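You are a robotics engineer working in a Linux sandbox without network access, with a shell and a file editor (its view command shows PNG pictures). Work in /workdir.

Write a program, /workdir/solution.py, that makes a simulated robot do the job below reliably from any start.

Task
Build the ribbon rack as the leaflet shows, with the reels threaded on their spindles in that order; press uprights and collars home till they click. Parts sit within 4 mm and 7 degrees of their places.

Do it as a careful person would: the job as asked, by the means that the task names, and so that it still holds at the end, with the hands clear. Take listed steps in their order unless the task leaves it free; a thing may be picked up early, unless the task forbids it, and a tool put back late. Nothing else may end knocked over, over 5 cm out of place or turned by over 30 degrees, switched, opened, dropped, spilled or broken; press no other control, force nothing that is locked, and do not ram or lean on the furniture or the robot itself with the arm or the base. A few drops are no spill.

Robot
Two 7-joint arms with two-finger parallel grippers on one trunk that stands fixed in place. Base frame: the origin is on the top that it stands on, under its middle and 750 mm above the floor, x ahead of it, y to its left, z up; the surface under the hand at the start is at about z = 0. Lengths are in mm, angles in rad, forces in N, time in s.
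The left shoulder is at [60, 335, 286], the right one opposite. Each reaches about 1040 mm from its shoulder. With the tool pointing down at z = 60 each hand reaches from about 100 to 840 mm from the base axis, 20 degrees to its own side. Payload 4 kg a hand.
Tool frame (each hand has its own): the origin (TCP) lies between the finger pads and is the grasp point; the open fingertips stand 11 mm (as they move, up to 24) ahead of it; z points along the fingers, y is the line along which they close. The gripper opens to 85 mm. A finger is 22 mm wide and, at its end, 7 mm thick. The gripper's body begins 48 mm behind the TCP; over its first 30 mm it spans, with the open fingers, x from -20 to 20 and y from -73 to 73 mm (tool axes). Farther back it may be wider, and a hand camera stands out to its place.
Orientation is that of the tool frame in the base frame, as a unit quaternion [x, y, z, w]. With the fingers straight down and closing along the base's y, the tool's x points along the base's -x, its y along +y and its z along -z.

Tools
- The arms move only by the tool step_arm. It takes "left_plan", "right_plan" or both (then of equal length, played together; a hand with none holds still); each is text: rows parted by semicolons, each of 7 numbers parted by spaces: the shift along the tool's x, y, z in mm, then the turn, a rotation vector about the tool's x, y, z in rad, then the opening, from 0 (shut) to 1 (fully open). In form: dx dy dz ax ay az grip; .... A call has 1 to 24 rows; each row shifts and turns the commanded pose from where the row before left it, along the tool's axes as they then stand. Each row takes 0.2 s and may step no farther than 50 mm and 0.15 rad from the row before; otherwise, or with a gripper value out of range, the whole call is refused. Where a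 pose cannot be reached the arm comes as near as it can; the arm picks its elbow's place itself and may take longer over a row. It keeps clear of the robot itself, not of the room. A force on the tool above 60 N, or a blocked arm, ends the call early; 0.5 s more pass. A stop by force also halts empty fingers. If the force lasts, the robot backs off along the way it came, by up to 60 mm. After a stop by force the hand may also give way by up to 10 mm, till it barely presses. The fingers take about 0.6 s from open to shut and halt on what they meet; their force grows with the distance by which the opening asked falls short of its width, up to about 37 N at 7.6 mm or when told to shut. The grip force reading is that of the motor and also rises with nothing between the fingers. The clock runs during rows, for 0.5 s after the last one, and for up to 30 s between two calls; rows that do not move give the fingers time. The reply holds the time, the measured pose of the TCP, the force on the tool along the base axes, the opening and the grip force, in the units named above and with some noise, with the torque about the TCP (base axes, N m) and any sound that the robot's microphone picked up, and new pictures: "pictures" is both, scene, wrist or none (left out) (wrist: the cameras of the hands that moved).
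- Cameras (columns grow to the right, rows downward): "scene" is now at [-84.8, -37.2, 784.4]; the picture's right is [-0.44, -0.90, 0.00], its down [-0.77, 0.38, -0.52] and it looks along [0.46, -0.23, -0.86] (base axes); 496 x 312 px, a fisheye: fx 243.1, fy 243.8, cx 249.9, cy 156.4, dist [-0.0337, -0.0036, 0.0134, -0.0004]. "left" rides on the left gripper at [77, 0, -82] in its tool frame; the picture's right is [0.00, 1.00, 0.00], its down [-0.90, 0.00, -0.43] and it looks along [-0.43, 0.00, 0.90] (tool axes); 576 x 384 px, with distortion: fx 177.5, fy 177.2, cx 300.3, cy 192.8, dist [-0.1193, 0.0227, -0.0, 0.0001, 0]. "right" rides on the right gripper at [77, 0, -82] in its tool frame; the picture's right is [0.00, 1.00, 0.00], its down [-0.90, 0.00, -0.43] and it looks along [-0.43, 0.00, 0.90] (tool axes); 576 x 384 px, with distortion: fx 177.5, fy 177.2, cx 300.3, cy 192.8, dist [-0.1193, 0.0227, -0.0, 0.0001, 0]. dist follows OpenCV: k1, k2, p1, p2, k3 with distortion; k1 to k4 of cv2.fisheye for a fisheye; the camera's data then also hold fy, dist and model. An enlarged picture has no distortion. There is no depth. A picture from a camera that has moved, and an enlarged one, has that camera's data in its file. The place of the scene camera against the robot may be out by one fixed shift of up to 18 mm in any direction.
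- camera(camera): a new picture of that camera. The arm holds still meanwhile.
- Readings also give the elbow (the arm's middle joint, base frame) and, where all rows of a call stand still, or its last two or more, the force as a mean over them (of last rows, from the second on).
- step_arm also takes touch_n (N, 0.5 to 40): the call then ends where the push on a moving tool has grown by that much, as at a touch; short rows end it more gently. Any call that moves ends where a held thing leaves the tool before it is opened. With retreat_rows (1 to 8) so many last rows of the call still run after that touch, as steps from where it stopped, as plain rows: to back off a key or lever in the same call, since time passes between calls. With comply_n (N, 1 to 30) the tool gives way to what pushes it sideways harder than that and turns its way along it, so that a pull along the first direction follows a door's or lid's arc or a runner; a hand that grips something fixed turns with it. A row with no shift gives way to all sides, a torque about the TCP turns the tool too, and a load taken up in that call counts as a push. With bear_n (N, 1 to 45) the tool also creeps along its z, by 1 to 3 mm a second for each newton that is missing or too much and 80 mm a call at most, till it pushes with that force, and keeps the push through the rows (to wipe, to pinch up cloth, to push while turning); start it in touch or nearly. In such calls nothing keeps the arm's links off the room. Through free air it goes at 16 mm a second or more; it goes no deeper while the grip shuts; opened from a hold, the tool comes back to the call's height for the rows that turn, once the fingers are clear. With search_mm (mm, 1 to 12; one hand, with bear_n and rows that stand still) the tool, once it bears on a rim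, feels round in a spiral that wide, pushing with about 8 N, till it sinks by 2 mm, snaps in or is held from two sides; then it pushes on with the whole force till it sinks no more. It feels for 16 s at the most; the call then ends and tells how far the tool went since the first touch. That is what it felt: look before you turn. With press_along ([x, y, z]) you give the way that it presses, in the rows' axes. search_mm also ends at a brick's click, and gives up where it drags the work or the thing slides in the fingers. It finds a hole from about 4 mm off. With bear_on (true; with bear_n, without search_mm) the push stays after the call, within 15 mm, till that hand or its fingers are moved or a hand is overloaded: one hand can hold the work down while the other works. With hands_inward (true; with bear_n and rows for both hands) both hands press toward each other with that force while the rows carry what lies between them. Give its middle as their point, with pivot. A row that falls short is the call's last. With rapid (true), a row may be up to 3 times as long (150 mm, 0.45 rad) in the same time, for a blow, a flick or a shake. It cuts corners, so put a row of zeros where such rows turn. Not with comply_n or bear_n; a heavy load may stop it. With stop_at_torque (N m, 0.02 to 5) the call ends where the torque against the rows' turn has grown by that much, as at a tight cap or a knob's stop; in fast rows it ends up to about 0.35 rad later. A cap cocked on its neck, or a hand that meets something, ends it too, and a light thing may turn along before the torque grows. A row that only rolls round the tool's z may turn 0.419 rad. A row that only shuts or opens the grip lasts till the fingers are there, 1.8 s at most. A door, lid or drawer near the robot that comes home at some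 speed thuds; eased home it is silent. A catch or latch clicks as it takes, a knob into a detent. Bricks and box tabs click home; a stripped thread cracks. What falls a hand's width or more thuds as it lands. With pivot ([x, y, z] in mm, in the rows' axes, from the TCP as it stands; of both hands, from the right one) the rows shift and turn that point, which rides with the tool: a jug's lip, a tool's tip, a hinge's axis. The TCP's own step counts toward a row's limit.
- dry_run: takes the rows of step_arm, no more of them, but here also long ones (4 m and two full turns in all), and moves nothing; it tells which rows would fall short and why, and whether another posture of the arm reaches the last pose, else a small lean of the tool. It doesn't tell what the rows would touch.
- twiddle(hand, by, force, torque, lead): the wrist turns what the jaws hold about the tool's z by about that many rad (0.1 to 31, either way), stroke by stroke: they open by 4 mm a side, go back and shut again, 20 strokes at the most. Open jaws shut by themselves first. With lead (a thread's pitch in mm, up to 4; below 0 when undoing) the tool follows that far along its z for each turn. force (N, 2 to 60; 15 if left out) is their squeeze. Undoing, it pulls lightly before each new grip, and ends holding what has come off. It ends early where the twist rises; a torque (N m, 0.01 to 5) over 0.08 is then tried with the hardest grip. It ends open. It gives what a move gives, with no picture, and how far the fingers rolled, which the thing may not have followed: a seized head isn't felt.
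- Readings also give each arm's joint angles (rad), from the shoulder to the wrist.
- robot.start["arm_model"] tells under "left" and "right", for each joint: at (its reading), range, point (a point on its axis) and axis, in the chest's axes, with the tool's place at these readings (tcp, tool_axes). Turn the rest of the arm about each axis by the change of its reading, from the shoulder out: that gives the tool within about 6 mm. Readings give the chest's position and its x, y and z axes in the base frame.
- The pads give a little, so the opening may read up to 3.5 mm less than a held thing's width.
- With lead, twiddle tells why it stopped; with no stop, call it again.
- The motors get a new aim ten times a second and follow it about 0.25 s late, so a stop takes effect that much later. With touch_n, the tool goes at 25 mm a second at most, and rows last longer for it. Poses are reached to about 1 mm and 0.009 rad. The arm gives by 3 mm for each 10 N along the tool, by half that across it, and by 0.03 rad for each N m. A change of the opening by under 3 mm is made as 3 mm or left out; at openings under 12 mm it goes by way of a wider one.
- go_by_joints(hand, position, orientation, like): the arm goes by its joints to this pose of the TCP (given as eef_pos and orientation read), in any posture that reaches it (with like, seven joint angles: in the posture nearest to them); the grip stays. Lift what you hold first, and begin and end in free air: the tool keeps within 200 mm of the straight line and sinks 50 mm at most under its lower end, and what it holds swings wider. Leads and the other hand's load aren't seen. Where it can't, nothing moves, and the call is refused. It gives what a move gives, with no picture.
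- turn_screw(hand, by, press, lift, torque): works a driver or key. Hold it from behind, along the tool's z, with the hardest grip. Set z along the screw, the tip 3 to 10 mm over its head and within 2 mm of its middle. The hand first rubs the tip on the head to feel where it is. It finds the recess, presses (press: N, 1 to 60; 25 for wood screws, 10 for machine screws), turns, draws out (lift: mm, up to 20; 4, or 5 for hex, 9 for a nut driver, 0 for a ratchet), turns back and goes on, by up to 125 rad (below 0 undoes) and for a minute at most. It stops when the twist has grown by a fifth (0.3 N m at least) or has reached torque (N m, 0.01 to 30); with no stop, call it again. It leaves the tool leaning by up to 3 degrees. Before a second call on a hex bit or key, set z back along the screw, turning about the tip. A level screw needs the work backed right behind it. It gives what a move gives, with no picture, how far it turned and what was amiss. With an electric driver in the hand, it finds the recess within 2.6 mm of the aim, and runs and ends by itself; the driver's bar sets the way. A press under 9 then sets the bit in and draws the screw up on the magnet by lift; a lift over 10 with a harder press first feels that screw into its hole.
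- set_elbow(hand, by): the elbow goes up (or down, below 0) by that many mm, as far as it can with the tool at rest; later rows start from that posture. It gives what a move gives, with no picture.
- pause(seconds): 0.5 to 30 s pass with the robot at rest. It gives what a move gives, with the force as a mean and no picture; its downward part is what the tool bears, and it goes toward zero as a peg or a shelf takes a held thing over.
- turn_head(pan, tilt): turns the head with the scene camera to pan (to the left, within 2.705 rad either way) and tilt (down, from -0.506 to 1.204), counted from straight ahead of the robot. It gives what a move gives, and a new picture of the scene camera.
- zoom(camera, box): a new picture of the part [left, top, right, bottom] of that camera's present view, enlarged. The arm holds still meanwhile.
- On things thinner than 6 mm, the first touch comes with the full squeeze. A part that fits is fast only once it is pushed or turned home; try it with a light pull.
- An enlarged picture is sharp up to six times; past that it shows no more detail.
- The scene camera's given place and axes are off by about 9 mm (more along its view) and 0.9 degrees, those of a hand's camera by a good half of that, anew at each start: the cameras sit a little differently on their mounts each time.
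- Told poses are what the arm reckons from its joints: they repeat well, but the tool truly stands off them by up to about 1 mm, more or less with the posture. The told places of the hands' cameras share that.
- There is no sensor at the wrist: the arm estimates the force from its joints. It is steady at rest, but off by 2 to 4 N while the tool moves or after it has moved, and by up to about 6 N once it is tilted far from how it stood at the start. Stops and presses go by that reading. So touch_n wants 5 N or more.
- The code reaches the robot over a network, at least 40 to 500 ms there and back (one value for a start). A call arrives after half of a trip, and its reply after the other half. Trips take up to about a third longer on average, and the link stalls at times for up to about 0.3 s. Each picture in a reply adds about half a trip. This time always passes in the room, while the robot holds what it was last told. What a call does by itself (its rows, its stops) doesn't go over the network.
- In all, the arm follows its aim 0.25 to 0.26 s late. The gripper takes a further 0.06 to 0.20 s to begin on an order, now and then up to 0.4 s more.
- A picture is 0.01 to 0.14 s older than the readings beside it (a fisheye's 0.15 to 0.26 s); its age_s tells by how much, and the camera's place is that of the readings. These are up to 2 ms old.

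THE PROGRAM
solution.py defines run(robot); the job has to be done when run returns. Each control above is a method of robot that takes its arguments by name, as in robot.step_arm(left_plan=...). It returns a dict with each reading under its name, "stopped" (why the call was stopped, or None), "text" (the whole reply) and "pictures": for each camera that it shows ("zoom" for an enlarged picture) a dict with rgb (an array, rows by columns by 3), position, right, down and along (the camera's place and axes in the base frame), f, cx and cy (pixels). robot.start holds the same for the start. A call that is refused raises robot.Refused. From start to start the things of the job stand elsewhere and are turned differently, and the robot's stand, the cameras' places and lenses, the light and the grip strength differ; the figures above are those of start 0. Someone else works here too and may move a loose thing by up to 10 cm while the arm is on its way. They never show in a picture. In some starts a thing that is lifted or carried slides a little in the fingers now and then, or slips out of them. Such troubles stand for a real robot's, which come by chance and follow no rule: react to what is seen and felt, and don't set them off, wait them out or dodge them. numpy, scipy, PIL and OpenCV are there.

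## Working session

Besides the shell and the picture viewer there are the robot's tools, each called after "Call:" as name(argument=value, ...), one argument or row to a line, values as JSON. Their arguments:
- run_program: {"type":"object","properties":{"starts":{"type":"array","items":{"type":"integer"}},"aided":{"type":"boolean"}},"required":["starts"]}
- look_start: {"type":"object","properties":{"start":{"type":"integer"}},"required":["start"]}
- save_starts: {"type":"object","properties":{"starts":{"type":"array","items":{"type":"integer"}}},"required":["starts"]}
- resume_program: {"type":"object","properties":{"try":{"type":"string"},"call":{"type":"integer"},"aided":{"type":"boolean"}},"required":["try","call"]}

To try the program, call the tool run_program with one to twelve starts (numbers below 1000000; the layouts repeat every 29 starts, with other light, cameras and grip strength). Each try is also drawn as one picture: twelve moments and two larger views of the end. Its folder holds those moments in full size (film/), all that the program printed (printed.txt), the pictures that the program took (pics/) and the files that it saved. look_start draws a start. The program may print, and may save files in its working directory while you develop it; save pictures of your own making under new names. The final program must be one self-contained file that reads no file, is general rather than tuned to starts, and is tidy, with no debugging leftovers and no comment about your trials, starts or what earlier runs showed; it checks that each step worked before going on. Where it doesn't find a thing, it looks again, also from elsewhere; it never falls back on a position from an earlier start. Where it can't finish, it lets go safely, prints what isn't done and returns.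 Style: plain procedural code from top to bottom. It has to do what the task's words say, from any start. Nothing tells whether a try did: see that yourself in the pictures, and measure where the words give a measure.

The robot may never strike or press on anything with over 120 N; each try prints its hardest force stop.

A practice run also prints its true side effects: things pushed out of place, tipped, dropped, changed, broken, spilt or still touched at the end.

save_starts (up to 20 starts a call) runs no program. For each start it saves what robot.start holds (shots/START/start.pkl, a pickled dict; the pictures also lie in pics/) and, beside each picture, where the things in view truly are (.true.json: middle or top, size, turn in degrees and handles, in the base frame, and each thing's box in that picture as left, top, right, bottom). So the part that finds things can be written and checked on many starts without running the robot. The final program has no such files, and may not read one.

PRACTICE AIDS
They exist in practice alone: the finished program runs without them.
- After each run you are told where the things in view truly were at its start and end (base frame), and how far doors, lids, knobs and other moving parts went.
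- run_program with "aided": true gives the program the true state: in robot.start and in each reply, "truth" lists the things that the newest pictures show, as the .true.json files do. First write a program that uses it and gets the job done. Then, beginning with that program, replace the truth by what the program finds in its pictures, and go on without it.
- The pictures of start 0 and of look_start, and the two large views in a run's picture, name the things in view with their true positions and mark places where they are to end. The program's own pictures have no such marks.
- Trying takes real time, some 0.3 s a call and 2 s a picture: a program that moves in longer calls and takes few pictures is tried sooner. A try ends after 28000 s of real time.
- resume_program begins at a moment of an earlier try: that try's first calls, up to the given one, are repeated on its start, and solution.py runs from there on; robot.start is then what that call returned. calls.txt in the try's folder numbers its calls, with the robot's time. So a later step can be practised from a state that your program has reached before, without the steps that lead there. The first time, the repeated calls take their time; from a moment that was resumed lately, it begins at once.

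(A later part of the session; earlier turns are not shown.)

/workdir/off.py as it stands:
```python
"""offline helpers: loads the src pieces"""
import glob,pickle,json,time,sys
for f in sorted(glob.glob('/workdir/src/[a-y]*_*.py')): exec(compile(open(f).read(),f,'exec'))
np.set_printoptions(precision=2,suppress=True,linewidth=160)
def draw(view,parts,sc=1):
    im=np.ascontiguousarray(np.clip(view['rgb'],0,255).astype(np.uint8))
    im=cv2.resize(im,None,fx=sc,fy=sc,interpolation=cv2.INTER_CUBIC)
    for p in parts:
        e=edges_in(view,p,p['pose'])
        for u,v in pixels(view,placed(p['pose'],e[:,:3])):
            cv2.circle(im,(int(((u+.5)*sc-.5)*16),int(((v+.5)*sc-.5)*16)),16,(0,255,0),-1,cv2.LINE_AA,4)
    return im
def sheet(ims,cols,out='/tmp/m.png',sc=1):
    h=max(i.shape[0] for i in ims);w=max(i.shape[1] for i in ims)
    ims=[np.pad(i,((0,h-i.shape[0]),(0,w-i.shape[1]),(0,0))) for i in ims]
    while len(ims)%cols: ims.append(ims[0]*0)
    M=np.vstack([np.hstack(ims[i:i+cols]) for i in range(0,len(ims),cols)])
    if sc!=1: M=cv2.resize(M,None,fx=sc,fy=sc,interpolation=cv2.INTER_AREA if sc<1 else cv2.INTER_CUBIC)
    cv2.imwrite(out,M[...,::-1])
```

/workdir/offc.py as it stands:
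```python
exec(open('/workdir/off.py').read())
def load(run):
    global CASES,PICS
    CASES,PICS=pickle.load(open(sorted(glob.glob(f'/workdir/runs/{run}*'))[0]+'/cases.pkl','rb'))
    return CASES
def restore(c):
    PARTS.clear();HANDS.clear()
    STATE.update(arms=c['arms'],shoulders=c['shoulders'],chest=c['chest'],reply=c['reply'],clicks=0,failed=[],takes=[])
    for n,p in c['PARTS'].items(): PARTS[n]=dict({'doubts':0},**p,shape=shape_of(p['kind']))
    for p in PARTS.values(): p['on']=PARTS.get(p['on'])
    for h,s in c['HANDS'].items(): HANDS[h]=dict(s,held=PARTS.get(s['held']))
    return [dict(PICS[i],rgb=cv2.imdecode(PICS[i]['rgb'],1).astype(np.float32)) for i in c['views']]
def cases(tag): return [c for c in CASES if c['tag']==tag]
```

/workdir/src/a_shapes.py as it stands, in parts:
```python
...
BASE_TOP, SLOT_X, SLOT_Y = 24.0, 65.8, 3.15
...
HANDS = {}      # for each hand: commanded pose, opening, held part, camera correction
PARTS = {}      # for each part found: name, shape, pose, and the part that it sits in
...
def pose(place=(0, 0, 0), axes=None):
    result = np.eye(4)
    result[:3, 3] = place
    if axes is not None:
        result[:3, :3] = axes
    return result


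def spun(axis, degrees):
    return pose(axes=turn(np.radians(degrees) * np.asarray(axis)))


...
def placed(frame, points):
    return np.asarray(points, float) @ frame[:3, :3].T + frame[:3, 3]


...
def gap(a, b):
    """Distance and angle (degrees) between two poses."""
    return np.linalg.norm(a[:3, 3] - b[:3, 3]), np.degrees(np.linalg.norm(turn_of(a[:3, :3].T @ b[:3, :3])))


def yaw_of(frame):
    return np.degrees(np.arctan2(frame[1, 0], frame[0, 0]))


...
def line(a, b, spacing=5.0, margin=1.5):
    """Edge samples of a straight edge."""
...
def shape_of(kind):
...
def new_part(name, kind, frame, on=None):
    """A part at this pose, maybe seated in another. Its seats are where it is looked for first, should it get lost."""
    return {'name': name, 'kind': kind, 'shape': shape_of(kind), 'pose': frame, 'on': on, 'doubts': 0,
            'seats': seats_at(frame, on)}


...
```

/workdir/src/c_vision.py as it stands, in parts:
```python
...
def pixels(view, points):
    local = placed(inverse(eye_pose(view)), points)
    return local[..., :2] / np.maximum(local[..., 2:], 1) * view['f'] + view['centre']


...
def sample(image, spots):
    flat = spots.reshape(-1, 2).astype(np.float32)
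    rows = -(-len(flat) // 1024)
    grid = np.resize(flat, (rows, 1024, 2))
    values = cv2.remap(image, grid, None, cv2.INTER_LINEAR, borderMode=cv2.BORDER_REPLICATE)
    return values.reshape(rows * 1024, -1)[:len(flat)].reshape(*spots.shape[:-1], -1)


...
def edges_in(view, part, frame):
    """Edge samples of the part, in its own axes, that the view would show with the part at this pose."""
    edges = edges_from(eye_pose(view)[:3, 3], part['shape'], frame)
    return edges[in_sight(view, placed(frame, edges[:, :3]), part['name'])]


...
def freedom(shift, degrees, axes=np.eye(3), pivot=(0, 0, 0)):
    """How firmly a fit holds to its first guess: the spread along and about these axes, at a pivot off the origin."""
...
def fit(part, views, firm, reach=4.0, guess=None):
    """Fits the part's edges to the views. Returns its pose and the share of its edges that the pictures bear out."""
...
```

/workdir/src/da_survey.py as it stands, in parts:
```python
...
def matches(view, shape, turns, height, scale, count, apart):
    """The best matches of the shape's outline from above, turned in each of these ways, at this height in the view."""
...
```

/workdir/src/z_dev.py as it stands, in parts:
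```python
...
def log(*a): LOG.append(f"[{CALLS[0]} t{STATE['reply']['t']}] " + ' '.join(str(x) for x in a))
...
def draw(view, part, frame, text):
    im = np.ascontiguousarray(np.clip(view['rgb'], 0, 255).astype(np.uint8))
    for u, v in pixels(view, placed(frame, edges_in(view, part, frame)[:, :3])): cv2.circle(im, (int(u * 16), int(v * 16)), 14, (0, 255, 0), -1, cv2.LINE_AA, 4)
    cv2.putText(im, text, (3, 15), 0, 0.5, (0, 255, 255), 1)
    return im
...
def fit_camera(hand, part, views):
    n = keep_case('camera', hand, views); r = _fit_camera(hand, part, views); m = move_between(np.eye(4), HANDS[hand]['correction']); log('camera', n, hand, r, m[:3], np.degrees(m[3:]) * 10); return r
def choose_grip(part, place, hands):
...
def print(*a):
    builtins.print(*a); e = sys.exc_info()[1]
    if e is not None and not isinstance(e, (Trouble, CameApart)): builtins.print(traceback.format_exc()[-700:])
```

```bash
cd /workdir; sed -n 215,265p src/a_shapes.py; python3 sh2.py 2 1.2 031_start124:3,49,51; python3 - <<'E'
import re,glob
for f in sorted(glob.glob('runs/02[2-9]*/log.txt')+glob.glob('runs/03*/log.txt')):
    s=[float(m) for m in re.findall(r'rest base (\d\.\d\d)',open(f).read())]
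    r=[float(m) for m in re.findall(r'rest rack (\d\.\d\d)',open(f).read())]
    if s and min(s)<0.88: print(f[5:-8],s[:7],min(r,default=0))
E
```

```text
    """Where a rod belongs in the rack: its axis points to the right, and this far along it is the rack's middle."""
    return pose((-middle, notch[0], BASE_TOP + notch[1])) @ spun(Y, 90)


@lru_cache(maxsize=None)
def shape_of(kind):
    if kind == 'base':
        slots = [rectangle(x - 6.6, x + 6.6, SLOT_Y - 50.5, SLOT_Y + 50.5, BASE_TOP, 4) for x in (-SLOT_X, SLOT_X)]
        rule = line((-80, -76.8, BASE_TOP + 0.3), (80, -76.8, BASE_TOP + 0.3), 6)
        return make_shape([block(-92, 92, -88.2, 88.2, 0, BASE_TOP)],
                          [rectangle(-91.9, 91.9, -88.2, 88.2, BASE_TOP, 6, 8), *slots, rule], spacing=0)
    if kind == 'upright':
        o = UPRIGHT_OUTLINE
        pieces = [o[0:5] + ((-63.2, 0),), ((-63.2, 0), o[5], o[6], (-53.8, 0)),
                  ((-53.8, 0), *o[7:10], (-45.3, 0)), ((-45.3, 0), *o[9:13], (-16.3, 0)),
                  ((-16.3, 0), o[13], o[14], (-7.1, 0)), ((-7.1, 0), *o[15:18], (1.3, 0)),
                  ((1.3, 0), *o[17:21], (46.3, 0)), ((46.3, 0), o[21], o[22], (55.6, 0)),
                  ((55.6, 0), *o[23:28]), o[28:]]
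        edges = [line((x, *o[i - 1]), (x, *o[i]), 5, 1) for x in (-6, 6) for i in range(len(o))]
        edges += [line((-6, *corner), (6, *corner), 2.5, 1) for corner in o[:28]]
        return make_shape([slab(piece, 6) for piece in pieces], edges, spacing=6)
    if kind == 'tray':
        cradles = [piece for x in (-50, 50) for piece in (block(x - 5, x + 5, -125, -95, 0, 20),
                                                          block(x - 5, x + 5, -120, -114.5, 0, 29),
                                                          block(x - 5, x + 5, -105.5, -100, 0, 29))]
        return make_shape([block(-125, 125, -140, 140, 0, MAT_TOP), block(15, 115, 40, 80, 0, STAND_TOP),
                           block(-117, -13, -5, 125, 0, HOLDER_TOP), *cradles],
                          [rectangle(-125, 125, -140, 140, MAT_TOP, 10), rectangle(15, 115, 40, 80, STAND_TOP, 4),
                           *[ring(4.3, STAND_TOP, 14, hole) for hole in STAND_HOLES]], spacing=0)
    if kind == 'mat':
        return make_shape([block(-125, 125, -125, 125, 0, MAT_TOP)], [rectangle(-125, 125, -125, 125, MAT_TOP, 8)], spacing=0)
    if kind == 'leaflet':
        sides = [line((x, 0, 2), (x, 148, 262), 10) for x in (-211, 211)]
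        return make_shape([slab(((-1, 0), (148, 262), (156, 262), (186, 0)), 211)],
                          [line((-211, 0, 2), (211, 0, 2), 10), *sides], spacing=0)
    if kind == 'spindle':
        return turned_shape(((4, 0, FLANGE_LOW), (16, FLANGE_LOW, FLANGE_HIGH), (5, FLANGE_HIGH, SHOULDER),
                             (4, SHOULDER, SPINDLE_TIP)),
                            ((3.5, 0, 14), (15.4, FLANGE_LOW, 32), (15.4, FLANGE_HIGH, 32), (4.9, SHOULDER - 0.3, 14),
                             (4, SPINDLE_TIP - 0.7, 22), (3.3, SPINDLE_TIP, 16)))
    if kind == 'bar':
        return turned_shape(((7.6, -84, -75), (4, -75, 75), (7.6, 75, 84)),
                            [(7.3, z, 20) for z in (-84, -75, 75, 84)])
    if kind == 'collar':
        return turned_shape(((15.85, -5, 5),), [(r, z, n) for z in (-5, 5) for r, n in ((15.8, 36), (4.9, 16))])
    if kind == 'rack':
        return united(shape_of('base'), [(shape_of('upright'), seat) for seat in upright_seats()])
    if kind in ROLLS:
        joints = np.linspace(FLANGE_HIGH + 2, SHOULDER - 0.3, len(ROLLS[kind]) + 1)
        return turned_shape(((4, 0, FLANGE_LOW), (16, FLANGE_LOW, FLANGE_HIGH), (27.2, joints[0], joints[-1]),
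                             (15.85, SHOULDER, SHOULDER + 10), (4, SHOULDER + 10, SPINDLE_TIP)),
023_start3 [0.94, 0.91, 0.87, 0.88] 0
023_start40 [0.97, 0.96, 0.97, 0.87] 0
024_start20 [0.99, 0.91, 0.87, 0.96, 0.96] 0.78
024_start32 [0.97, 0.95, 0.97, 0.84, 0.85] 0.84
024_start37 [1.0, 0.15, 0.16, 0.19, 0.95, 0.94, 0.92] 0.78
025_start37 [0.77, 0.76, 0.83, 0.81, 0.85, 0.78] 0
026_start47 [0.95, 0.97, 0.98, 0.97, 0.96, 0.96, 0.83] 0.83
026_start48 [0.96, 0.97, 0.98, 0.97, 0.97, 0.85] 0.83
026_start66 [1.0, 0.97, 0.98, 0.85, 0.76] 0.8
027_start1 [0.97, 0.99, 0.84, 0.93, 0.94, 0.86, 0.91] 0.85
027_start23 [0.99, 0.83, 0.91, 0.91] 0.92
027_start3 [0.93, 0.95, 0.95, 0.79, 0.89] 0.83
028_start18 [0.95, 0.96, 0.97, 0.12, 0.15, 0.44, 0.41] 0
028_start25 [0.98, 0.85, 0.96, 0.9, 0.95, 0.97] 0.83
029_start18 [0.95, 0.97, 0.95, 0.9, 0.83, 0.82, 0.85] 0.83
029_start2 [0.98, 0.95, 0.85, 0.95, 0.97] 0.76
030_start11 [0.96, 0.98, 0.99, 0.8, 0.94, 0.98, 0.95] 0.82
030_start20 [0.99, 0.95, 0.87, 0.96, 0.93] 0.85
031_start119 [0.95, 0.96, 0.95, 0.96, 0.96, 0.79, 0.96] 0.83
031_start124 [0.77, 0.75, 0.75, 0.76, 0.79, 0.83, 0.79] 0
```

View /tmp/m.png

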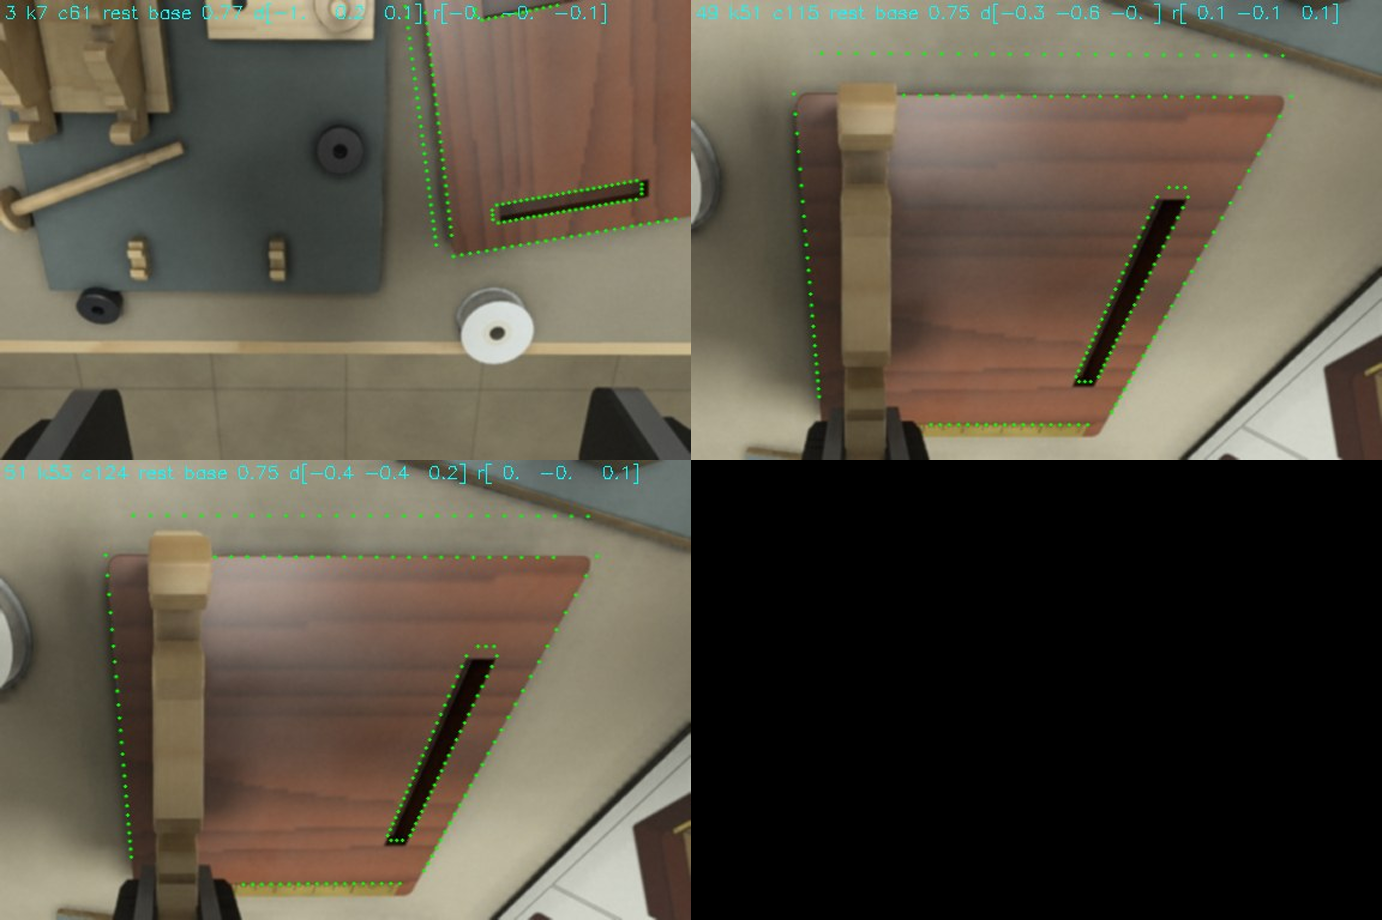

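```bash
cd /workdir; cat > t41.py <<'E'
exec(open('offc.py').read())
load('031_start124')
c=cases('bench')[0]; views=restore(c); PARTS.clear()
for h in HANDS: HANDS[h]['correction']=np.eye(4)
kind='base'; ims=[]
for view in views:
    for sc, frame in matches(view, shape_of(kind), [spun(Z, yaw) for yaw in range(0,180,2)], BASE_TOP, 3.0, 4, 30):
        for spin in (0,180):
          for dy in (0,-11.4,11.4):
            part = new_part(kind, kind, frame @ spun(Z, spin)@pose((0,dy,0)))
            part['pose'], share = fit(part, [view], freedom((20, 20, 8), (1, 1, 5)), 6.0)
            seen = len(edges_in(view, part, part['pose'])) / len(part['shape']['edges'])
            if share>.55: print(round(sc,2),spin,dy,round(share,2),round(seen,2),part['pose'][:3,3],round(yaw_of(part['pose'])))
    ims.append(draw(view,[]))
sheet(ims,2)
E
python3 t41.py; grep -n "find_flat\|'base'" src/*.py | cut -c1-170
```

```text
0.7 0 0 0.9 1.0 [535.22 -74.17  -0.01] 11
0.7 0 -11.4 0.81 1.0 [536.47 -78.98  -0.75] 11
0.7 0 11.4 0.85 1.0 [532.98 -63.11   0.22] 11
0.7 180 0 0.81 1.0 [535.34 -73.51  -0.61] -169
0.7 180 -11.4 0.98 1.0 [532.99 -63.27   0.29] -169
0.7 180 11.4 0.7 1.0 [536.45 -79.86  -0.32] -169
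0.33 0 0 0.56 1.0 [ 485.21 -258.19   -2.03] 91
0.67 0 0 0.86 1.0 [537.16 -73.7   -2.23] 11
0.67 0 -11.4 0.71 1.0 [538.83 -83.61  -1.89] 10
0.67 0 11.4 0.86 1.0 [535.04 -62.36  -2.13] 11
0.67 180 0 0.77 1.0 [536.91 -73.89  -1.4 ] -169
0.67 180 -11.4 0.97 1.0 [535.01 -62.42  -1.95] -169
0.67 180 11.4 0.67 1.0 [538.55 -82.15  -1.85] -170
src/a_shapes.py:221:    if kind == 'base':
src/a_shapes.py:261:        return united(shape_of('base'), [(shape_of('upright'), seat) for seat in upright_seats()])
src/a_shapes.py:367:    return part['kind'] not in ('base', 'rack', 'tray', 'mat', 'leaflet')
src/b_motion.py:87:            least = min(least, distance_to(part, close, least) * (4 if part['kind'] in ('mat', 'tray', 'base') else 1))
src/c_vision.py:291:        if other['kind'] in ('tray', 'mat', 'base', 'rack'):
src/d_look.py:19:    base, side = PARTS['base'], 1 if hand == 'left' else -1
src/da_survey.py:36:def find_flat(kind, views, height, yaws, spins=(0,)):
src/da_survey.py:48:        if kind == 'base':
src/da_survey.py:108:        for kind, height, most, spins in (('base', BASE_TOP, 180, (0, 180)), ('tray', MAT_TOP, 180, (0, 180)),
src/da_survey.py:110:            if kind not in PARTS and find_flat(kind, views, height, range(0, most, 2), spins) is None:
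src/db_search.py:301:        if part['kind'] in ('base', 'rack', 'tray', 'mat') and not is_shown(part, views):
src/f_steps.py:242:    if place['on']['kind'] in ('base', 'rack'):
src/g_main.py:48:    base, heel = PARTS['base'], pose((0, SLOT_Y + 50, BASE_TOP - 12))
```

View /tmp/m.png

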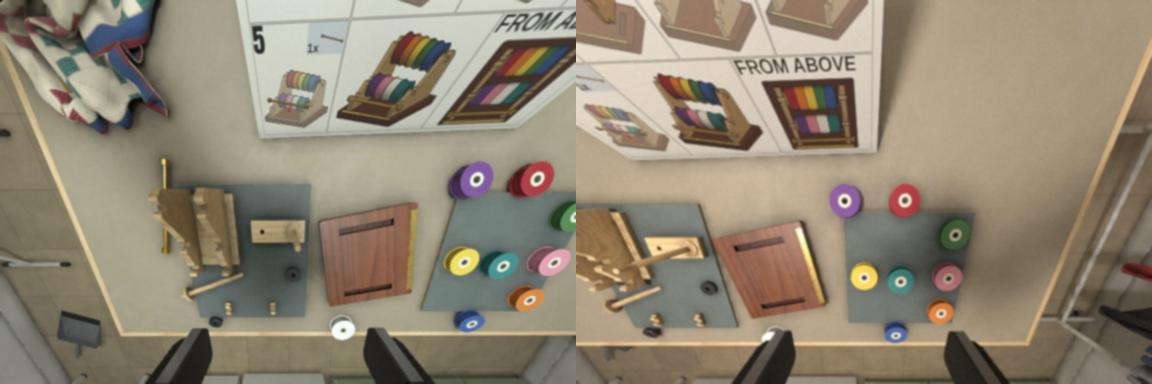

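```bash
cd /workdir; cat src/db_search.py
```

```text
def settled(part, ray):
    """The part's pose, slid along the line of sight till it rests on the table or on other parts."""
    skin, others = placed(part['pose'], part['shape']['skin']), [other for other in PARTS.values() if other is not part]

    def free(up):
        skins = [skin + up * ray + (x, y, 0) for x in (0, -4, 4) for y in (0, -4, 4)]
        return skin[:, 2].min() + up > 0 and any(all(distance_to(other, moved) > 0 for other in others) for moved in skins)

    was_free = free(0)
    for up in np.arange(0, 14, 0.5) * (-1 if was_free else 1):
        if free(up) != was_free:
            return shifted(part['pose'], up * ray)
    return part['pose']


def colour_of(view, part):
    """Hue, saturation and brightness."""
    middle = middle_of(part['shape'])
    points = placed(part['pose'], middle + 0.75 * (part['shape']['skin'] - middle))
    rgb = np.median(sample(view['rgb'], pixels(view, points)), axis=0)
    return cv2.cvtColor(np.float32([[rgb]]) / 255, cv2.COLOR_RGB2HSV)[0, 0]


def colour_gap(colour, kind):
    if kind not in COLOURS:
        return 0.0
    return np.hypot(abs(chroma(*colour[:2]) - chroma(*COLOURS[kind][:2])), 0.4 * (colour[2] - COLOURS[kind][2]))


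def has_its_colours(view, part):
    """Whether the view shows the part's own colours there, and not rather those of a reel that lies under it."""
    if part['kind'] in THREADED:
        return colour_share(part, [view], part['pose'][None]) > 0.3 or part['pose'][2, 2] > 0.95
    colour = colour_of(view, part)
    rivals = [other for other in PARTS.values()
              if is_disc(part) and is_disc(other) and gap(part['pose'], other['pose'])[0] < 30]
    return colour_gap(colour, part['kind']) <= min([0.3] + [colour_gap(colour, other['kind']) for other in rivals])


def is_vacant(part, frame):
    """Whether no known part lies where this one would at that pose."""
    middle = placed(frame, middle_of(part['shape']))
    return all(np.linalg.norm(centre_of(other) - middle) > 8 for other in PARTS.values() if is_disc(other) == is_disc(part))


def sightings(kind, views, on_side, height, count):
    """What may be loose parts of this kind, with their middles at about this height."""
    shape = shape_of(kind)
    sides = (90, -90) if kind == 'upright' else (90,)
    turns = [spun(Z, yaw) @ spun(Y, side) for side in sides for yaw in range(0, 360, 3)] if on_side else [pose()]
    turns = [each @ pose(-middle_of(shape)) for each in turns]
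    top, scale = 0 if on_side else shape['high'][2], 2.5 if kind == 'upright' else 1.5
    rough = [(score, shifted(frame, height * Z), view) for view in views
             for score, frame in matches(view, shape, turns, height + top, scale, count, 20)]
    taken = [centre_of(part) for part in PARTS.values() if part['on'] is None and is_small(part)]
    found = []
    for _, frame, view in sorted(rough, key=lambda each: -each[0]):
        middle = placed(frame, middle_of(shape))
        if len(found) < count and all(np.hypot(*(middle - other)[:2]) > 15 for other in taken):
            taken.append(middle)
            part = new_part('sighting', kind, frame)
            ray = line_of_sight(view, part)
            part['pose'], share = fit_loose(part, [view], ray)
            seen = len(edges_in(view, part, part['pose'])) / len(edges_from(eye_pose(view)[:3, 3], shape, part['pose']))
            found.append({'share': share * seen ** 0.2, 'colour': colour_of(view, part), 'ray': ray, 'rough': frame,
                          'part': part, 'view': view})
    return found


def look_from(sides, points, height, margin):
    """A picture of the points from each of these places beside them."""
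    spot = pose(points.mean(0) * (1, 1, 0), bench_axes()[:3, :3])
    return [view for side in sides for view in look_down(spot @ pose((*side, 0)), [points], height, margin)]


def look_closely(part, ray):
    """Fits a part to two close pictures from either side. Returns whether they bear out its shape and colour."""
    views = look_from(((-80, 50), (80, 10)), outline_of(part), 200, 25)
    if not views:
        return False
    part['pose'] = fit_loose(part, views, ray)[0]
    check_part(part, views)
    merits = [fit(part, [view], freedom(2, 0.5), 2.0)[1] - colour_gap(colour_of(view, part), part['kind']) for view in views]
    return np.mean(merits) > GOOD_FIT - 0.1


def search(kinds, views, on_side, height):
    """Looks for the lost parts of these kinds, which have about the same shape, and tells them apart by colour."""
    lost = [part for part in LOST.values() if part['kind'] in kinds]
    found = sightings(lost[0]['kind'], views, on_side, height, len(lost) + 5) if lost else []
    while lost and found:
        merit = np.array([[each['share'] - colour_gap(each['colour'], part['kind']) for each in found] for part in lost])
        i, j = np.unravel_index(merit.argmax(), merit.shape)
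        part, sighting = lost[i], found.pop(j)
        if merit[i, j] < 0.4:
            break
        if part['kind'] in UPPER_REELS + LOWER_REELS and not on_side:
            top = sighting['part']['pose'] @ pose(sighting['part']['shape']['high'] * Z)
            part['pose'] = top @ pose(-part['shape']['high'] * Z)
            part['pose'] = settled(part, sighting['ray'])
            sure = merit[i, j] > GOOD_FIT and check_part(part, [sighting['view']])
        else:
            part['pose'] = sighting['rough']
            sure = look_closely(part, sighting['ray'])
        if sure and is_vacant(part, part['pose']):
            find(lost.pop(i), settled(part, sighting['ray']), None)


def edge_volume(views, grid, directions):
    """For each direction and each point of the grid: how well the views bear out an edge there that no known part has."""
    volume = np.zeros((len(directions), *grid.shape[:-1]), np.float32)
    for view in views:
        spots, scale = pixels(view, grid), view['f'] / np.linalg.norm(eye_pose(view)[:3, 3] - grid.mean((0, 1, 2)))
        field = sample(np.pad(edge_field(view['rgb'], 1.5 * scale)[1:-1, 1:-1], ((1, 1), (1, 1), (0, 0))), spots)
        slopes = np.stack([pixels(view, grid + step) - spots for step in np.eye(3)], -1).astype(np.float32)
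        for i, direction in enumerate(directions.astype(np.float32)):
            volume[i] += (field * across_doubled(unit(slopes @ direction))).sum(-1) / len(views)
    points = grid.reshape(-1, 3)
    room = np.min([points[:, 2]] + [distances_to(part, points) for part in PARTS.values()], 0).reshape(grid.shape[:-1])
    return np.where(room < -6, np.float32(-0.3), maximum_filter(volume * (room > 3), (1, 2, 2, 2)))


def tumbled(part):
    """Turns about the part's middle that cover the ways in which it may lean or stand."""
    if part['kind'] == 'upright':
        angles = product(range(0, 360, 8), range(-16, 17, 8), range(-88, 89, 8))
    elif is_disc(part):
        angles = product(range(0, 360, 12), [0], range(0, 91, 10))
    else:
        angles = product(range(0, 360, 6), [0], range(0, 139, 6))
    return [spun(Z, yaw) @ spun(X, pitch) @ spun(Y, lean) @ pose(-middle_of(part['shape'])) for yaw, pitch, lean in angles]


def fallen_guesses(part, views, spot, count):
    """The poses, with the part's middle round this spot, whose edges agree best with the views."""
    step, rim, size = (3.0, 11, (27, 27, 24)) if is_disc(part) else (5.0, 20, (53, 53, 26))
    corner = np.r_[spot[:2] - step * (size[0] // 2), 0]
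    grid = corner + step * (np.moveaxis(np.indices(np.add(size, 2 * rim)), 0, -1) - rim)
    directions = unit(np.array([way for way in product(range(-2, 3), repeat=3)
                                if way > (0, 0, 0) and np.gcd.reduce(way) == 1]))
    volume, found = edge_volume(views, grid, directions), []
    for frame in tumbled(part):
        edges = np.vstack([edges_from(eye_pose(view)[:3, 3] - spot, part['shape'], frame) for view in views])
        edges = edges[np.linspace(0, len(edges) - 1, 70).astype(int)]
        cells = np.round(placed(frame, edges[:, :3]) / step).astype(int) + rim
        ways = np.abs(edges[:, 3:] @ frame[:3, :3].T @ directions.T).argmax(1)
        score = np.zeros(size, np.float32)
        for way, (x, y, z) in zip(ways, cells):
            score += volume[way, x:x + size[0], y:y + size[1], z:z + size[2]]
        found.append((score.max(), shifted(frame, corner + step * np.array(np.unravel_index(score.argmax(), size)))))
    return distinct(part, [frame for _, frame in sorted(found, key=lambda each: -each[0])], count, 14)


def colour_spot(view, colours):
    """How clearly the view shows a patch of these colours that is no known thing, and where that is on the bench."""
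    height, size, surround = (0, 10, 1) if len(colours) == 1 else (35, 26, 0)
    small = cv2.resize(view['rgb'], None, fx=1 / 6, fy=1 / 6, interpolation=cv2.INTER_AREA)
    spots, eye = 6 * np.argwhere(np.ones(small.shape[:2]))[:, ::-1] + 2.5, eye_pose(view)[:3, 3]
    known = [(part['shape'], part['pose']) for part in PARTS.values() if is_small(part) or part['kind'] == 'leaflet']
    known.append((fingers_shape(view['opening']), view['tool']))
    free = ~np.any([hidden_by(*thing, on_plane(view, spots, height), eye, 2) for thing in known], 0).reshape(small.shape[:2])
    blur, score = size * view['f'] / eye[2] / 6, 1.0
    for colour in colours:
        match = colour_match(small, colour) ** 3 * free
        if colour in ('white', 'collar'):
            match *= np.exp(-((small.max(2) / 255 - (colour == 'white') * 0.8 - 0.15) / 0.2) ** 2)
        score *= np.maximum(0, cv2.GaussianBlur(match, (0, 0), blur) - surround * cv2.GaussianBlur(match, (0, 0), 3 * blur))
    return score.max(), on_plane(view, spots[score.argmax()], 30)[0]


def coloured_guesses(part, views, view):
    """The poses of threaded reels, along the line on which this view shows their colours, that suit the views best."""
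    spot, reels = colour_spot(view, THREADED[part['kind']])[1], THREADED[part['kind']]
    middle = np.mean([reel_seat(colour)[:3, 3] for colour in reels], 0)
    frames = [pose(spot + (eye_pose(view)[:3, 3] - spot) * t - middle) for t in np.linspace(0, 0.3, 12)]
    for count, shift, degrees, keep in ((12000, 10, 180, 60), (4000, 6, 10, 30), (3000, 3, 4, 100)):
        frames = jolted(part, frames, count, shift, degrees)
        frames = frames[above_ground(part, frames)]
        frames = frames[np.argsort(-colour_share(part, views, frames))[:keep]]
    return distinct(part, frames, 4, 12)


def fit_fallen(part, views, guesses):
    """Fits a part that may lean or stand anyhow, from rough guesses. Returns its pose and the share borne out."""
    fits = [(part['pose'], 0.0)]
    for guess in guesses:
        closer = best_guesses(dict(part, pose=guess), views, jolted(part, guess, 2000, 3.5, 3))
        frame, share = best_fit(part, views, freedom(6, 6), closer, 4.0)
        seen = sum(len(edges_in(view, part, frame)) for view in views)
        whole = sum(len(edges_from(eye_pose(view)[:3, 3], part['shape'], frame)) for view in views)
        fits.append((frame, share * (seen / whole) ** 0.3))
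    return max(fits, key=lambda found: found[1])


def look_about(points, margin=14):
    """Three close pictures of these points, from different sides."""
    return look_from(((-85, 30), (0, -50), (85, 30)), points, 225, margin)


def space_round(spot, size):
    return placed(pose(spot * (1, 1, 0), bench_axes()[:3, :3]), block(-size, size, -size, size, 10, 70))


def search_by_colours(part, kinds, views):
    """Looks for a lost spindle with reels, which is of one of these kinds, wherever the views show their colours."""
    def guesses(trial):
        return coloured_guesses(trial, views, max(views, key=lambda view: colour_spot(view, THREADED[trial['kind']])[0]))

    def colours(trial):
        return colour_share(trial, views, trial['pose'][None])[0]

    trials = [new_part(part['name'], kind, pose()) for kind in kinds]
    for trial in trials:
        trial['pose'] = guesses(trial)[0]
    rough = max(trials, key=lambda trial: len(THREADED[trial['kind']]) * (colours(trial) - 0.35))
    views = look_about(space_round(centre_of(rough), 60 if len(kinds) == 1 else 100)) if colours(rough) > 0.35 else []
    if not views:
        return
    for trial in trials:
        trial['pose'], trial['share'] = fit_fallen(trial, views, [rough['pose']] + guesses(trial))
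    best = max(trials, key=lambda trial: len(THREADED[trial['kind']]) * (colours(trial) + trial['share'] - 1.1))
    if best['share'] > proof_for(best) and colours(best) > 0.4:
        part.update(kind=best['kind'], shape=best['shape'])
        find(part, best['pose'], None)
        for colour in OPEN_ROLLS.get(best['kind'], ()):
            del LOST[colour]


def may_be_at(part, frame, views):
    return is_vacant(part, frame) and any(has_its_colours(view, dict(part, pose=frame)) for view in views)


def search_near(part, spots):
    """Looks closely round these spots for a lost part that may lean on something or stand on its rim."""
    for spot in spots:
        views = look_about(space_round(spot, 50 if is_disc(part) else 95))
        if len(views) > 1:
            frame, share = fit_fallen(part, views, fallen_guesses(part, views, spot, 12))
            if share > GOOD_FIT and may_be_at(part, frame, views):
                find(part, frame, None)
                return


def colour_spots(views, colour):
    """The few spots at which the views show this colour best."""
    spots = []
    for score, spot in sorted((colour_spot(view, [colour]) for view in views), key=lambda found: -found[0]):
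        if score > 0.05 and all(np.linalg.norm(spot - other) > 30 for other in spots):
            spots.append(spot)
    return spots[:3]


def shown_at(part, views, reach=8.0):
    """The pose, close to the supposed one, at which the views that see most of the part bear it out; or None."""
    counts = [len(edges_in(view, part, part['pose'])) * view['f'] for view in views]
    for i in np.argsort(counts)[:-4:-1]:
        frame, share = refit(part, [views[i]], reach) if counts[i] > 0.4 * max(counts) else (None, 0)
        if share > proof_for(part) and has_its_colours(views[i], dict(part, pose=frame)):
            return frame
    return None


def is_shown(part, views, reach=8.0):
    """Whether the views bear the part out; its pose is put right where it has clearly moved."""
    frame = shown_at(part, views, reach)
    if frame is not None and np.abs(outline_of(dict(part, pose=frame)) - outline_of(part))[:, :2].max() > 6:
        move_part(part, frame)
    return frame is not None


def shown_astray(part, views):
    """The pose at which the views show the part askew in or beside the seat that it is supposed in; or None."""
    guesses = best_guesses(part, views, near(part['pose'], 26, 2, heights=(0, 6)))
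    frame, share = fit_fallen(part, views, [part['pose']] + guesses) if len(views) > 1 else (None, 0)
    if share > GOOD_FIT + 0.05 and not sits_at(dict(part, pose=frame), part['pose']) and may_be_at(part, frame, views):
        return frame
    return None


def search_seats(part, views):
    """Looks for a lost part where it has sat or was to sit: in these views, and then from close by."""
    for close, (on, seat) in product((False, True), part['seats']):
        trial = dict(part, pose=on['pose'] @ seat, on=on)
        if is_vacant(part, trial['pose']) and on['name'] in PARTS and not can_roll(on) and (close or on['kind'] != 'rack'):
            looks = look_about(outline_of(trial), 30) if close else views
            frame = shown_astray(trial, looks) if close and 'taken_from' in part else None
            if frame is not None:
                return find(part, frame, None)
            frame = shown_at(trial, looks)
            if frame is not None and gap(frame, trial['pose'])[0] < (5 if is_disc(part) else 10):
                return find(part, trial['pose'], on)
    return None


def take_stock():
    """Looks over the whole bench: which parts are still where they were, and where the others are."""
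    views = look_round(STATE['rounds'])
    STATE['rounds'] += 1
    for part in list(PARTS.values()):
        bare = not any(other['on'] is part for other in PARTS.values())
        if part['kind'] in ('base', 'rack', 'tray', 'mat') and not is_shown(part, views):
            is_shown(part, views, 110)
        elif is_small(part) and bare and part['on'] in (None, PARTS['tray'], PARTS.get('rack')) and not is_shown(part, views):
            lose(part)
    for name in ROLLS:
        for member in LOST.pop(name)['members'] if name in LOST and STATE['popped'] else ():
            lose(member)
    for part in list(LOST.values()):
        search_seats(part, views)
    for name, spindle in STATE['spindles'].items():
        kinds = [kind for kind, reels in OPEN_ROLLS.items() if set(reels) <= set(LOST) & set(ROLLS[name])]
        if name in LOST:
            search_by_colours(LOST[name], [name], views)
        elif spindle['name'] in LOST and kinds:
            search_by_colours(spindle, kinds, views)
    search(['upright'], views, True, 22)
    search(UPPER_REELS + LOWER_REELS, views, False, 18)
    for ground, (kind, height) in product((MAT_TOP, BASE_TOP - 2), (('spindle', 8), ('bar', 7), ('collar', 3))):
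        search([kind], views, kind != 'collar', ground + height)
    for part in sorted(LOST.values(), key=is_disc, reverse=True):
        spots = [part['last_seen']] if 'taken_from' in part and part['kind'] not in THREADED else []
        search_near(part, colour_spots(views, part['kind']) + spots if is_disc(part) else spots)
    for name, spindle in STATE['spindles'].items():
        pack(spindle, ROLLS[name])
```

```bash
cd /workdir; cat /tmp/e3.py; sed -n 1,75p src/a_shapes.py; cat > t41.py <<'E'
exec(open('offc.py').read())
import re,sys
runs=sorted(glob.glob('runs/02[2-9]*/cases.pkl')+glob.glob('runs/03*/cases.pkl'))
seenstarts=set()
for f in runs:
    run=f.split('/')[1]; s=run.split('start')[1]
    if s in seenstarts or int(s)%2!=int(sys.argv[1]): continue
    seenstarts.add(s)
    CASES,PICS=pickle.load(open(f,'rb'))
    if not cases('bench'): continue
    c=cases('bench')[0]; views=restore(c); old=PARTS['base']['pose']; PARTS.clear()
    for h in HANDS: HANDS[h]['correction']=np.eye(4)
    kind='base'; res=[]
    for view in views:
        for sc, frame in matches(view, shape_of(kind), [spun(Z, yaw) for yaw in range(0,180,2)], BASE_TOP, 3.0, 1, 30):
            for spin in (0,180):
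              for dy in (0,-11.4,11.4):
                part = new_part(kind, kind, frame @ spun(Z, spin)@pose((0,dy,0)))
                part['pose'], share = fit(part, [view], freedom((20, 20, 8), (1, 1, 5)), 6.0)
                seen = len(edges_in(view, part, part['pose'])) / len(part['shape']['edges'])
                fr=part['pose']
                strips = [placed(fr, line((-70, y, BASE_TOP + 1), (70, y, BASE_TOP + 1))[:, :3]) for y in (-82, 82)]
                front, back = (np.median(sample(view['rgb'], pixels(view, strip)), axis=0) for strip in strips)
                res.append((share*seen**.3,fr,front,back))
    res.sort(key=lambda r:-r[0]); b=res[0]
    other=[r for r in res if gap(r[1],b[1])[1]>90][0]
    print(run,round(b[0],2),'flipped',round(other[0],2),'gap',np.round(gap(b[1],old)),b[2].round(),b[3].round(),'| flipped',other[2].round(),other[3].round())
E
python3 t41.py 0 > /tmp/a0 & python3 t41.py 1 > /tmp/a1; wait; cat /tmp/a0 /tmp/a1
```

```text
exec(open('/workdir/ed.py').read())
def cut(f,a,b,new):
    f='/workdir/src/'+f; s=open(f).read(); i=s.index(a); j=s.index(b,i) if b else len(s); open(f,'w').write(s[:i]+new+s[j:])
"""Builds the ribbon rack of the leaflet.

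Every part has a model (convex pieces and edges). The hand cameras find the parts, the models are fitted
to the pictures, and grips and paths are chosen so that hand and arm keep clear of all that is known.
Lengths are in mm. Poses are 4 x 4 matrices in the base frame. Round parts have their axis along z.
"""
from contextlib import contextmanager, suppress
from functools import lru_cache
from itertools import product

import cv2
import numpy as np
from scipy.ndimage import maximum_filter
from scipy.optimize import least_squares, linprog
from scipy.spatial import ConvexHull
from scipy.spatial.transform import Rotation

# The leaflet. Rack axes: x to the right as seen from the brass rule, y to the back, z up.
UPPER_REELS = ('red', 'orange', 'yellow', 'green', 'blue')      # from the flange on, which lies to the left
LOWER_REELS = ('purple', 'pink', 'white', 'teal')
ROLLS = {'upper roll': UPPER_REELS, 'lower roll': LOWER_REELS}  # spindles with their reels and collars
OPEN_ROLLS = {f'spindle with reels up to {reels[i]}': reels[:i + 1] for reels in ROLLS.values() for i in range(len(reels))}
THREADED = {**ROLLS, **OPEN_ROLLS}
COLOURS = {'red': (358, 0.63, 0.7), 'orange': (26, 0.72, 0.8), 'yellow': (48, 0.63, 0.88), 'green': (106, 0.39, 0.55),
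           'blue': (220, 0.5, 0.62), 'purple': (283, 0.4, 0.6), 'pink': (350, 0.31, 0.88), 'white': (40, 0.06, 0.9),
           'teal': (173, 0.48, 0.56), 'collar': (35, 0.1, 0.3), 'spindle': (35, 0.42, 0.78), 'bar': (40, 0.68, 0.56)}
BASE_TOP, SLOT_X, SLOT_Y = 24.0, 65.8, 3.15
UPPER_NOTCH, LOWER_NOTCH, BAR_NOTCH = (51.0, 94.8), (-11.7, 44.8), (-58.5, 25.8)    # (y, z) of the axes
FLANGE_LOW, FLANGE_HIGH, SHOULDER, SPINDLE_TIP = 16.0, 21.0, 123.3, 149.0           # along the spindle

# The parts tray: two slots with the uprights, a stand with a hole for each spindle, and a cradle for the bar.
MAT_TOP, HOLDER_TOP, STAND_TOP = 8.0, 21.0, 25.0
HOLDER_SLOTS = ((-35.0, 57.0), (-95.0, 57.0))
STAND_HOLES = ((35.0, 60.0), (95.0, 60.0))
CRADLE = (0.0, -110.0, 24.0)

UPRIGHT_OUTLINE = (
    (-75, 0), (-75, 34.3), (-71.8, 39.2), (-66.3, 39.2), (-63.2, 34.3), (-63.2, 21.8), (-53.8, 21.8),
    (-53.8, 34.3), (-50.3, 39.2), (-45.3, 39.2), (-24.6, 58), (-19.4, 58), (-16.3, 53), (-16.3, 40.8),
    (-7.1, 40.8), (-7.1, 53), (-3.7, 58), (1.3, 58), (38.2, 108), (43.1, 108), (46.3, 103), (46.3, 90.8),
    (55.6, 90.8), (55.6, 103), (58.9, 108), (63.9, 108), (75, 93.4), (75, 0), (53.1, 0), (53.1, -12),
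    (-46.9, -12), (-46.9, 0))

WORK_AREA = np.array(((20.0, -680.0), (820.0, 680.0)))
SPARE_OPENING, TIGHT_OPENING, LIFT, HIGH = 12.0, 5.0, 30.0, 345.0
GOOD_FIT = 0.65     # the share of a part's edges that a picture has to bear out

X, Y, Z = np.eye(3)
STATE = {}      # the robot, its last reply and its arm model
HANDS = {}      # for each hand: commanded pose, opening, held part, camera correction
PARTS = {}      # for each part found: name, shape, pose, and the part that it sits in
LOST = {}       # the parts that have to be looked for


class Trouble(Exception):
    """A step did not work out."""


class NoWay(Trouble):
    """No grip gets a part to its place from where it lies."""


class CameApart(Exception):
    """A roll has lost its collar in a fall."""


# ---------------------------------------------------------------- poses

def turn(vector):
    return cv2.Rodrigues(np.array(vector, float))[0]


def turn_of(matrix):
    return Rotation.from_matrix(matrix).as_rotvec()

022_start12 0.98 flipped 0.88 gap [7. 0.] [172. 143.  80.] [145. 102.  87.] | flipped [151. 138. 119.] [145.  96.  75.]
022_start14 1.0 flipped 0.9 gap [2. 0.] [157. 124.  61.] [131.  86.  64.] | flipped [138. 118.  93.] [134.  83.  56.]
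022_start2 0.99 flipped 0.9 gap [4. 0.] [198. 160.  85.] [186. 143. 121.] | flipped [160. 139. 114.] [164. 106.  78.]
022_start6 0.99 flipped 0.91 gap [5. 0.] [157. 127.  67.] [109.  71.  53.] | flipped [42. 31. 24.] [123.  85.  63.]
024_start20 0.99 flipped 0.88 gap [1. 0.] [166. 135.  70.] [142.  96.  75.] | flipped [109.  95.  77.] [116.  75.  51.]
024_start22 0.99 flipped 0.88 gap [4. 0.] [200. 160.  85.] [191. 149. 127.] | flipped [152. 130. 108.] [161. 103.  76.]
024_start24 1.0 flipped 0.92 gap [3. 0.] [204. 165.  86.] [128.  81.  62.] | flipped [128.  81.  63.] [203. 165.  86.]
024_start26 0.97 flipped 0.89 gap [3. 0.] [164. 138.  74.] [151. 111.  93.] | flipped [150. 113.  93.] [163. 137.  74.]
024_start28 0.98 flipped 0.9 gap [0. 0.] [179. 149.  83.] [173. 136. 121.] | flipped [147. 130. 113.] [151.  99.  74.]
024_start30 0.99 flipped 0.89 gap [12.  0.] [156. 125.  66.] [124.  82.  65.] | flipped [155. 124. 108.] [164. 134.  72.]
024_start32 0.99 flipped 0.91 gap [7. 1.] [171. 137.  68.] [133.  85.  62.] | flipped [95. 79. 61.] [151.  93.  64.]
026_start34 0.98 flipped 0.92 gap [5. 1.] [142. 122.  66.] [126.  91.  76.] | flipped [143. 113.  95.] [152. 129.  70.]
026_start36 0.98 flipped 0.88 gap [3. 1.] [185. 148.  75.] [149. 102.  80.] | flipped [138. 119.  96.] [145.  92.  66.]
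026_start42 0.97 flipped 0.87 gap [1. 1.] [173. 143.  74.] [158. 113.  86.] | flipped [153. 136. 107.] [152.  99.  64.]
026_start44 0.98 flipped 0.88 gap [8. 1.] [162. 132.  65.] [136.  94.  71.] | flipped [135. 120.  94.] [135.  86.  58.]
026_start46 0.97 flipped 0.9 gap [0. 1.] [162. 130.  66.] [136.  92.  74.] | flipped [132. 108.  85.] [139.  84.  55.]
026_start48 0.98 flipped 0.87 gap [3. 0.] [172. 146.  82.] [152. 112.  97.] | flipped [142. 132. 114.] [145.  96.  73.]
026_start66 0.99 flipped 0.93 gap [6. 1.] [254. 251. 140.] [229. 162. 137.] | flipped [177. 160. 138.] [251. 171. 131.]
027_start10 0.99 flipped 0.93 gap [5. 0.] [185. 154.  86.] [175. 132. 113.] | flipped [138. 121. 102.] [156. 100.  71.]
027_start4 0.99 flipped 0.91 gap [5. 0.] [173. 150.  81.] [140. 103.  83.] | flipped [144. 136. 115.] [141.  97.  72.]
028_start16 0.97 flipped 0.92 gap [8. 0.] [172. 139.  74.] [174. 133. 110.] | flipped [139. 119.  94.] [145.  94.  62.]
028_start18 0.98 flipped 0.87 gap [12.  1.] [162. 132.  64.] [134.  87.  64.] | flipped [150.  95.  70.] [208. 169.  90.]
031_start116 0.99 flipped 0.87 gap [0. 0.] [194. 161.  81.] [156. 120.  99.] | flipped [150. 136. 108.] [146. 102.  75.]
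031_start124 0.98 flipped 0.9 gap [ 11. 180.] [158. 140.  76.] [125.  92.  77.] | flipped [91. 86. 73.] [139.  96.  72.]
031_start126 0.99 flipped 0.92 gap [5. 1.] [190. 153.  75.] [163. 112.  80.] | flipped [163. 113.  81.] [190. 153.  74.]
031_start128 0.98 flipped 0.86 gap [2. 0.] [212. 173.  94.] [171. 120.  98.] | flipped [177. 157. 132.] [170. 110.  83.]
031_start130 0.99 flipped 0.89 gap [12.  1.] [165. 134.  69.] [136.  91.  69.] | flipped [141. 125. 101.] [139.  87.  61.]
031_start132 0.99 flipped 0.92 gap [2. 0.] [184. 158.  86.] [177. 145. 125.] | flipped [141. 127. 107.] [150. 102.  74.]
031_start138 1.0 flipped 0.93 gap [3. 1.] [137. 115.  62.] [115.  81.  66.] | flipped [172. 141. 123.] [180. 150.  84.]
022_start11 1.0 flipped 0.91 gap [0. 0.] [241. 252. 254.] [135. 100.  85.] | flipped [137. 123. 104.] [146.  94.  70.]
022_start13 0.99 flipped 0.92 gap [1. 1.] [154. 124.  61.] [139.  96.  73.] | flipped [140.  97.  73.] [155. 125.  61.]
022_start15 0.99 flipped 0.9 gap [10.  0.] [200. 164.  86.] [181. 140. 117.] | flipped [142. 127. 104.] [142.  89.  64.]
022_start5 0.97 flipped 0.89 gap [8. 0.] [143. 123.  68.] [133.  99.  80.] | flipped [120. 110.  92.] [126.  85.  58.]
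022_start7 0.99 flipped 0.93 gap [3. 1.] [224. 184.  97.] [182. 129. 106.] | flipped [166. 126. 104.] [182. 150.  78.]
022_start9 0.98 flipped 0.9 gap [1. 1.] [157. 126.  66.] [144. 106.  87.] | flipped [145. 106.  87.] [156. 125.  66.]
024_start21 0.99 flipped 0.92 gap [4. 0.] [174. 137.  69.] [168. 122.  99.] | flipped [135. 113.  87.] [144.  89.  59.]
024_start23 1.0 flipped 0.94 gap [2. 0.] [253. 254. 215.] [148. 105.  83.] | flipped [146. 105.  83.] [253. 254. 214.]
024_start25 0.99 flipped 0.9 gap [5. 0.] [206. 168.  86.] [171. 120.  92.] | flipped [140. 123. 100.] [142.  93.  64.]
024_start27 0.97 flipped 0.92 gap [1. 0.] [178. 147.  80.] [158. 113.  94.] | flipped [153. 138. 117.] [151.  97.  72.]
024_start37 0.97 flipped 0.91 gap [4. 0.] [232. 190. 103.] [140.  86.  63.] | flipped [139.  87.  63.] [231. 189. 102.]
026_start41 0.99 flipped 0.88 gap [1. 0.] [174. 140.  75.] [141.  97.  80.] | flipped [144. 128. 108.] [139.  90.  68.]
026_start43 0.99 flipped 0.92 gap [8. 0.] [150. 120.  62.] [127.  85.  66.] | flipped [132. 120. 100.] [140.  93.  70.]
026_start45 0.99 flipped 0.9 gap [6. 0.] [164. 138.  72.] [160. 128. 104.] | flipped [127. 114.  91.] [137.  91.  62.]
026_start47 0.99 flipped 0.91 gap [16.  1.] [159. 132.  66.] [123.  83.  62.] | flipped [95. 83. 65.] [139.  90.  61.]
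026_start53 1.0 flipped 0.92 gap [3. 0.] [222. 183.  96.] [140.  90.  70.] | flipped [145.  97.  74.] [254. 245. 155.]
027_start1 1.0 flipped 0.91 gap [7. 0.] [168. 138.  71.] [130.  89.  69.] | flipped [129. 118.  96.] [140.  96.  67.]
027_start3 0.99 flipped 0.91 gap [4. 0.] [148. 128.  66.] [110.  76.  58.] | flipped [83. 74. 60.] [127.  84.  60.]
031_start119 0.92 flipped 0.83 gap [2. 0.] [203. 168.  91.] [151.  96.  73.] | flipped [150.  96.  73.] [203. 168.  91.]
031_start121 0.97 flipped 0.91 gap [4. 0.] [162. 128.  73.] [147.  99.  85.] | flipped [134. 113.  98.] [139.  85.  62.]
031_start133 0.98 flipped 0.94 gap [1. 1.] [178. 152.  89.] [171. 136. 122.] | flipped [171. 136. 121.] [177. 150.  87.]
031_start135 0.99 flipped 0.93 gap [2. 0.] [198. 153.  75.] [170. 122.  98.] | flipped [138.  96.  75.] [159. 126.  62.]
031_start137 0.99 flipped 0.93 gap [1. 1.] [166. 133.  65.] [155. 116.  94.] | flipped [126. 108.  85.] [136.  85.  56.]
```

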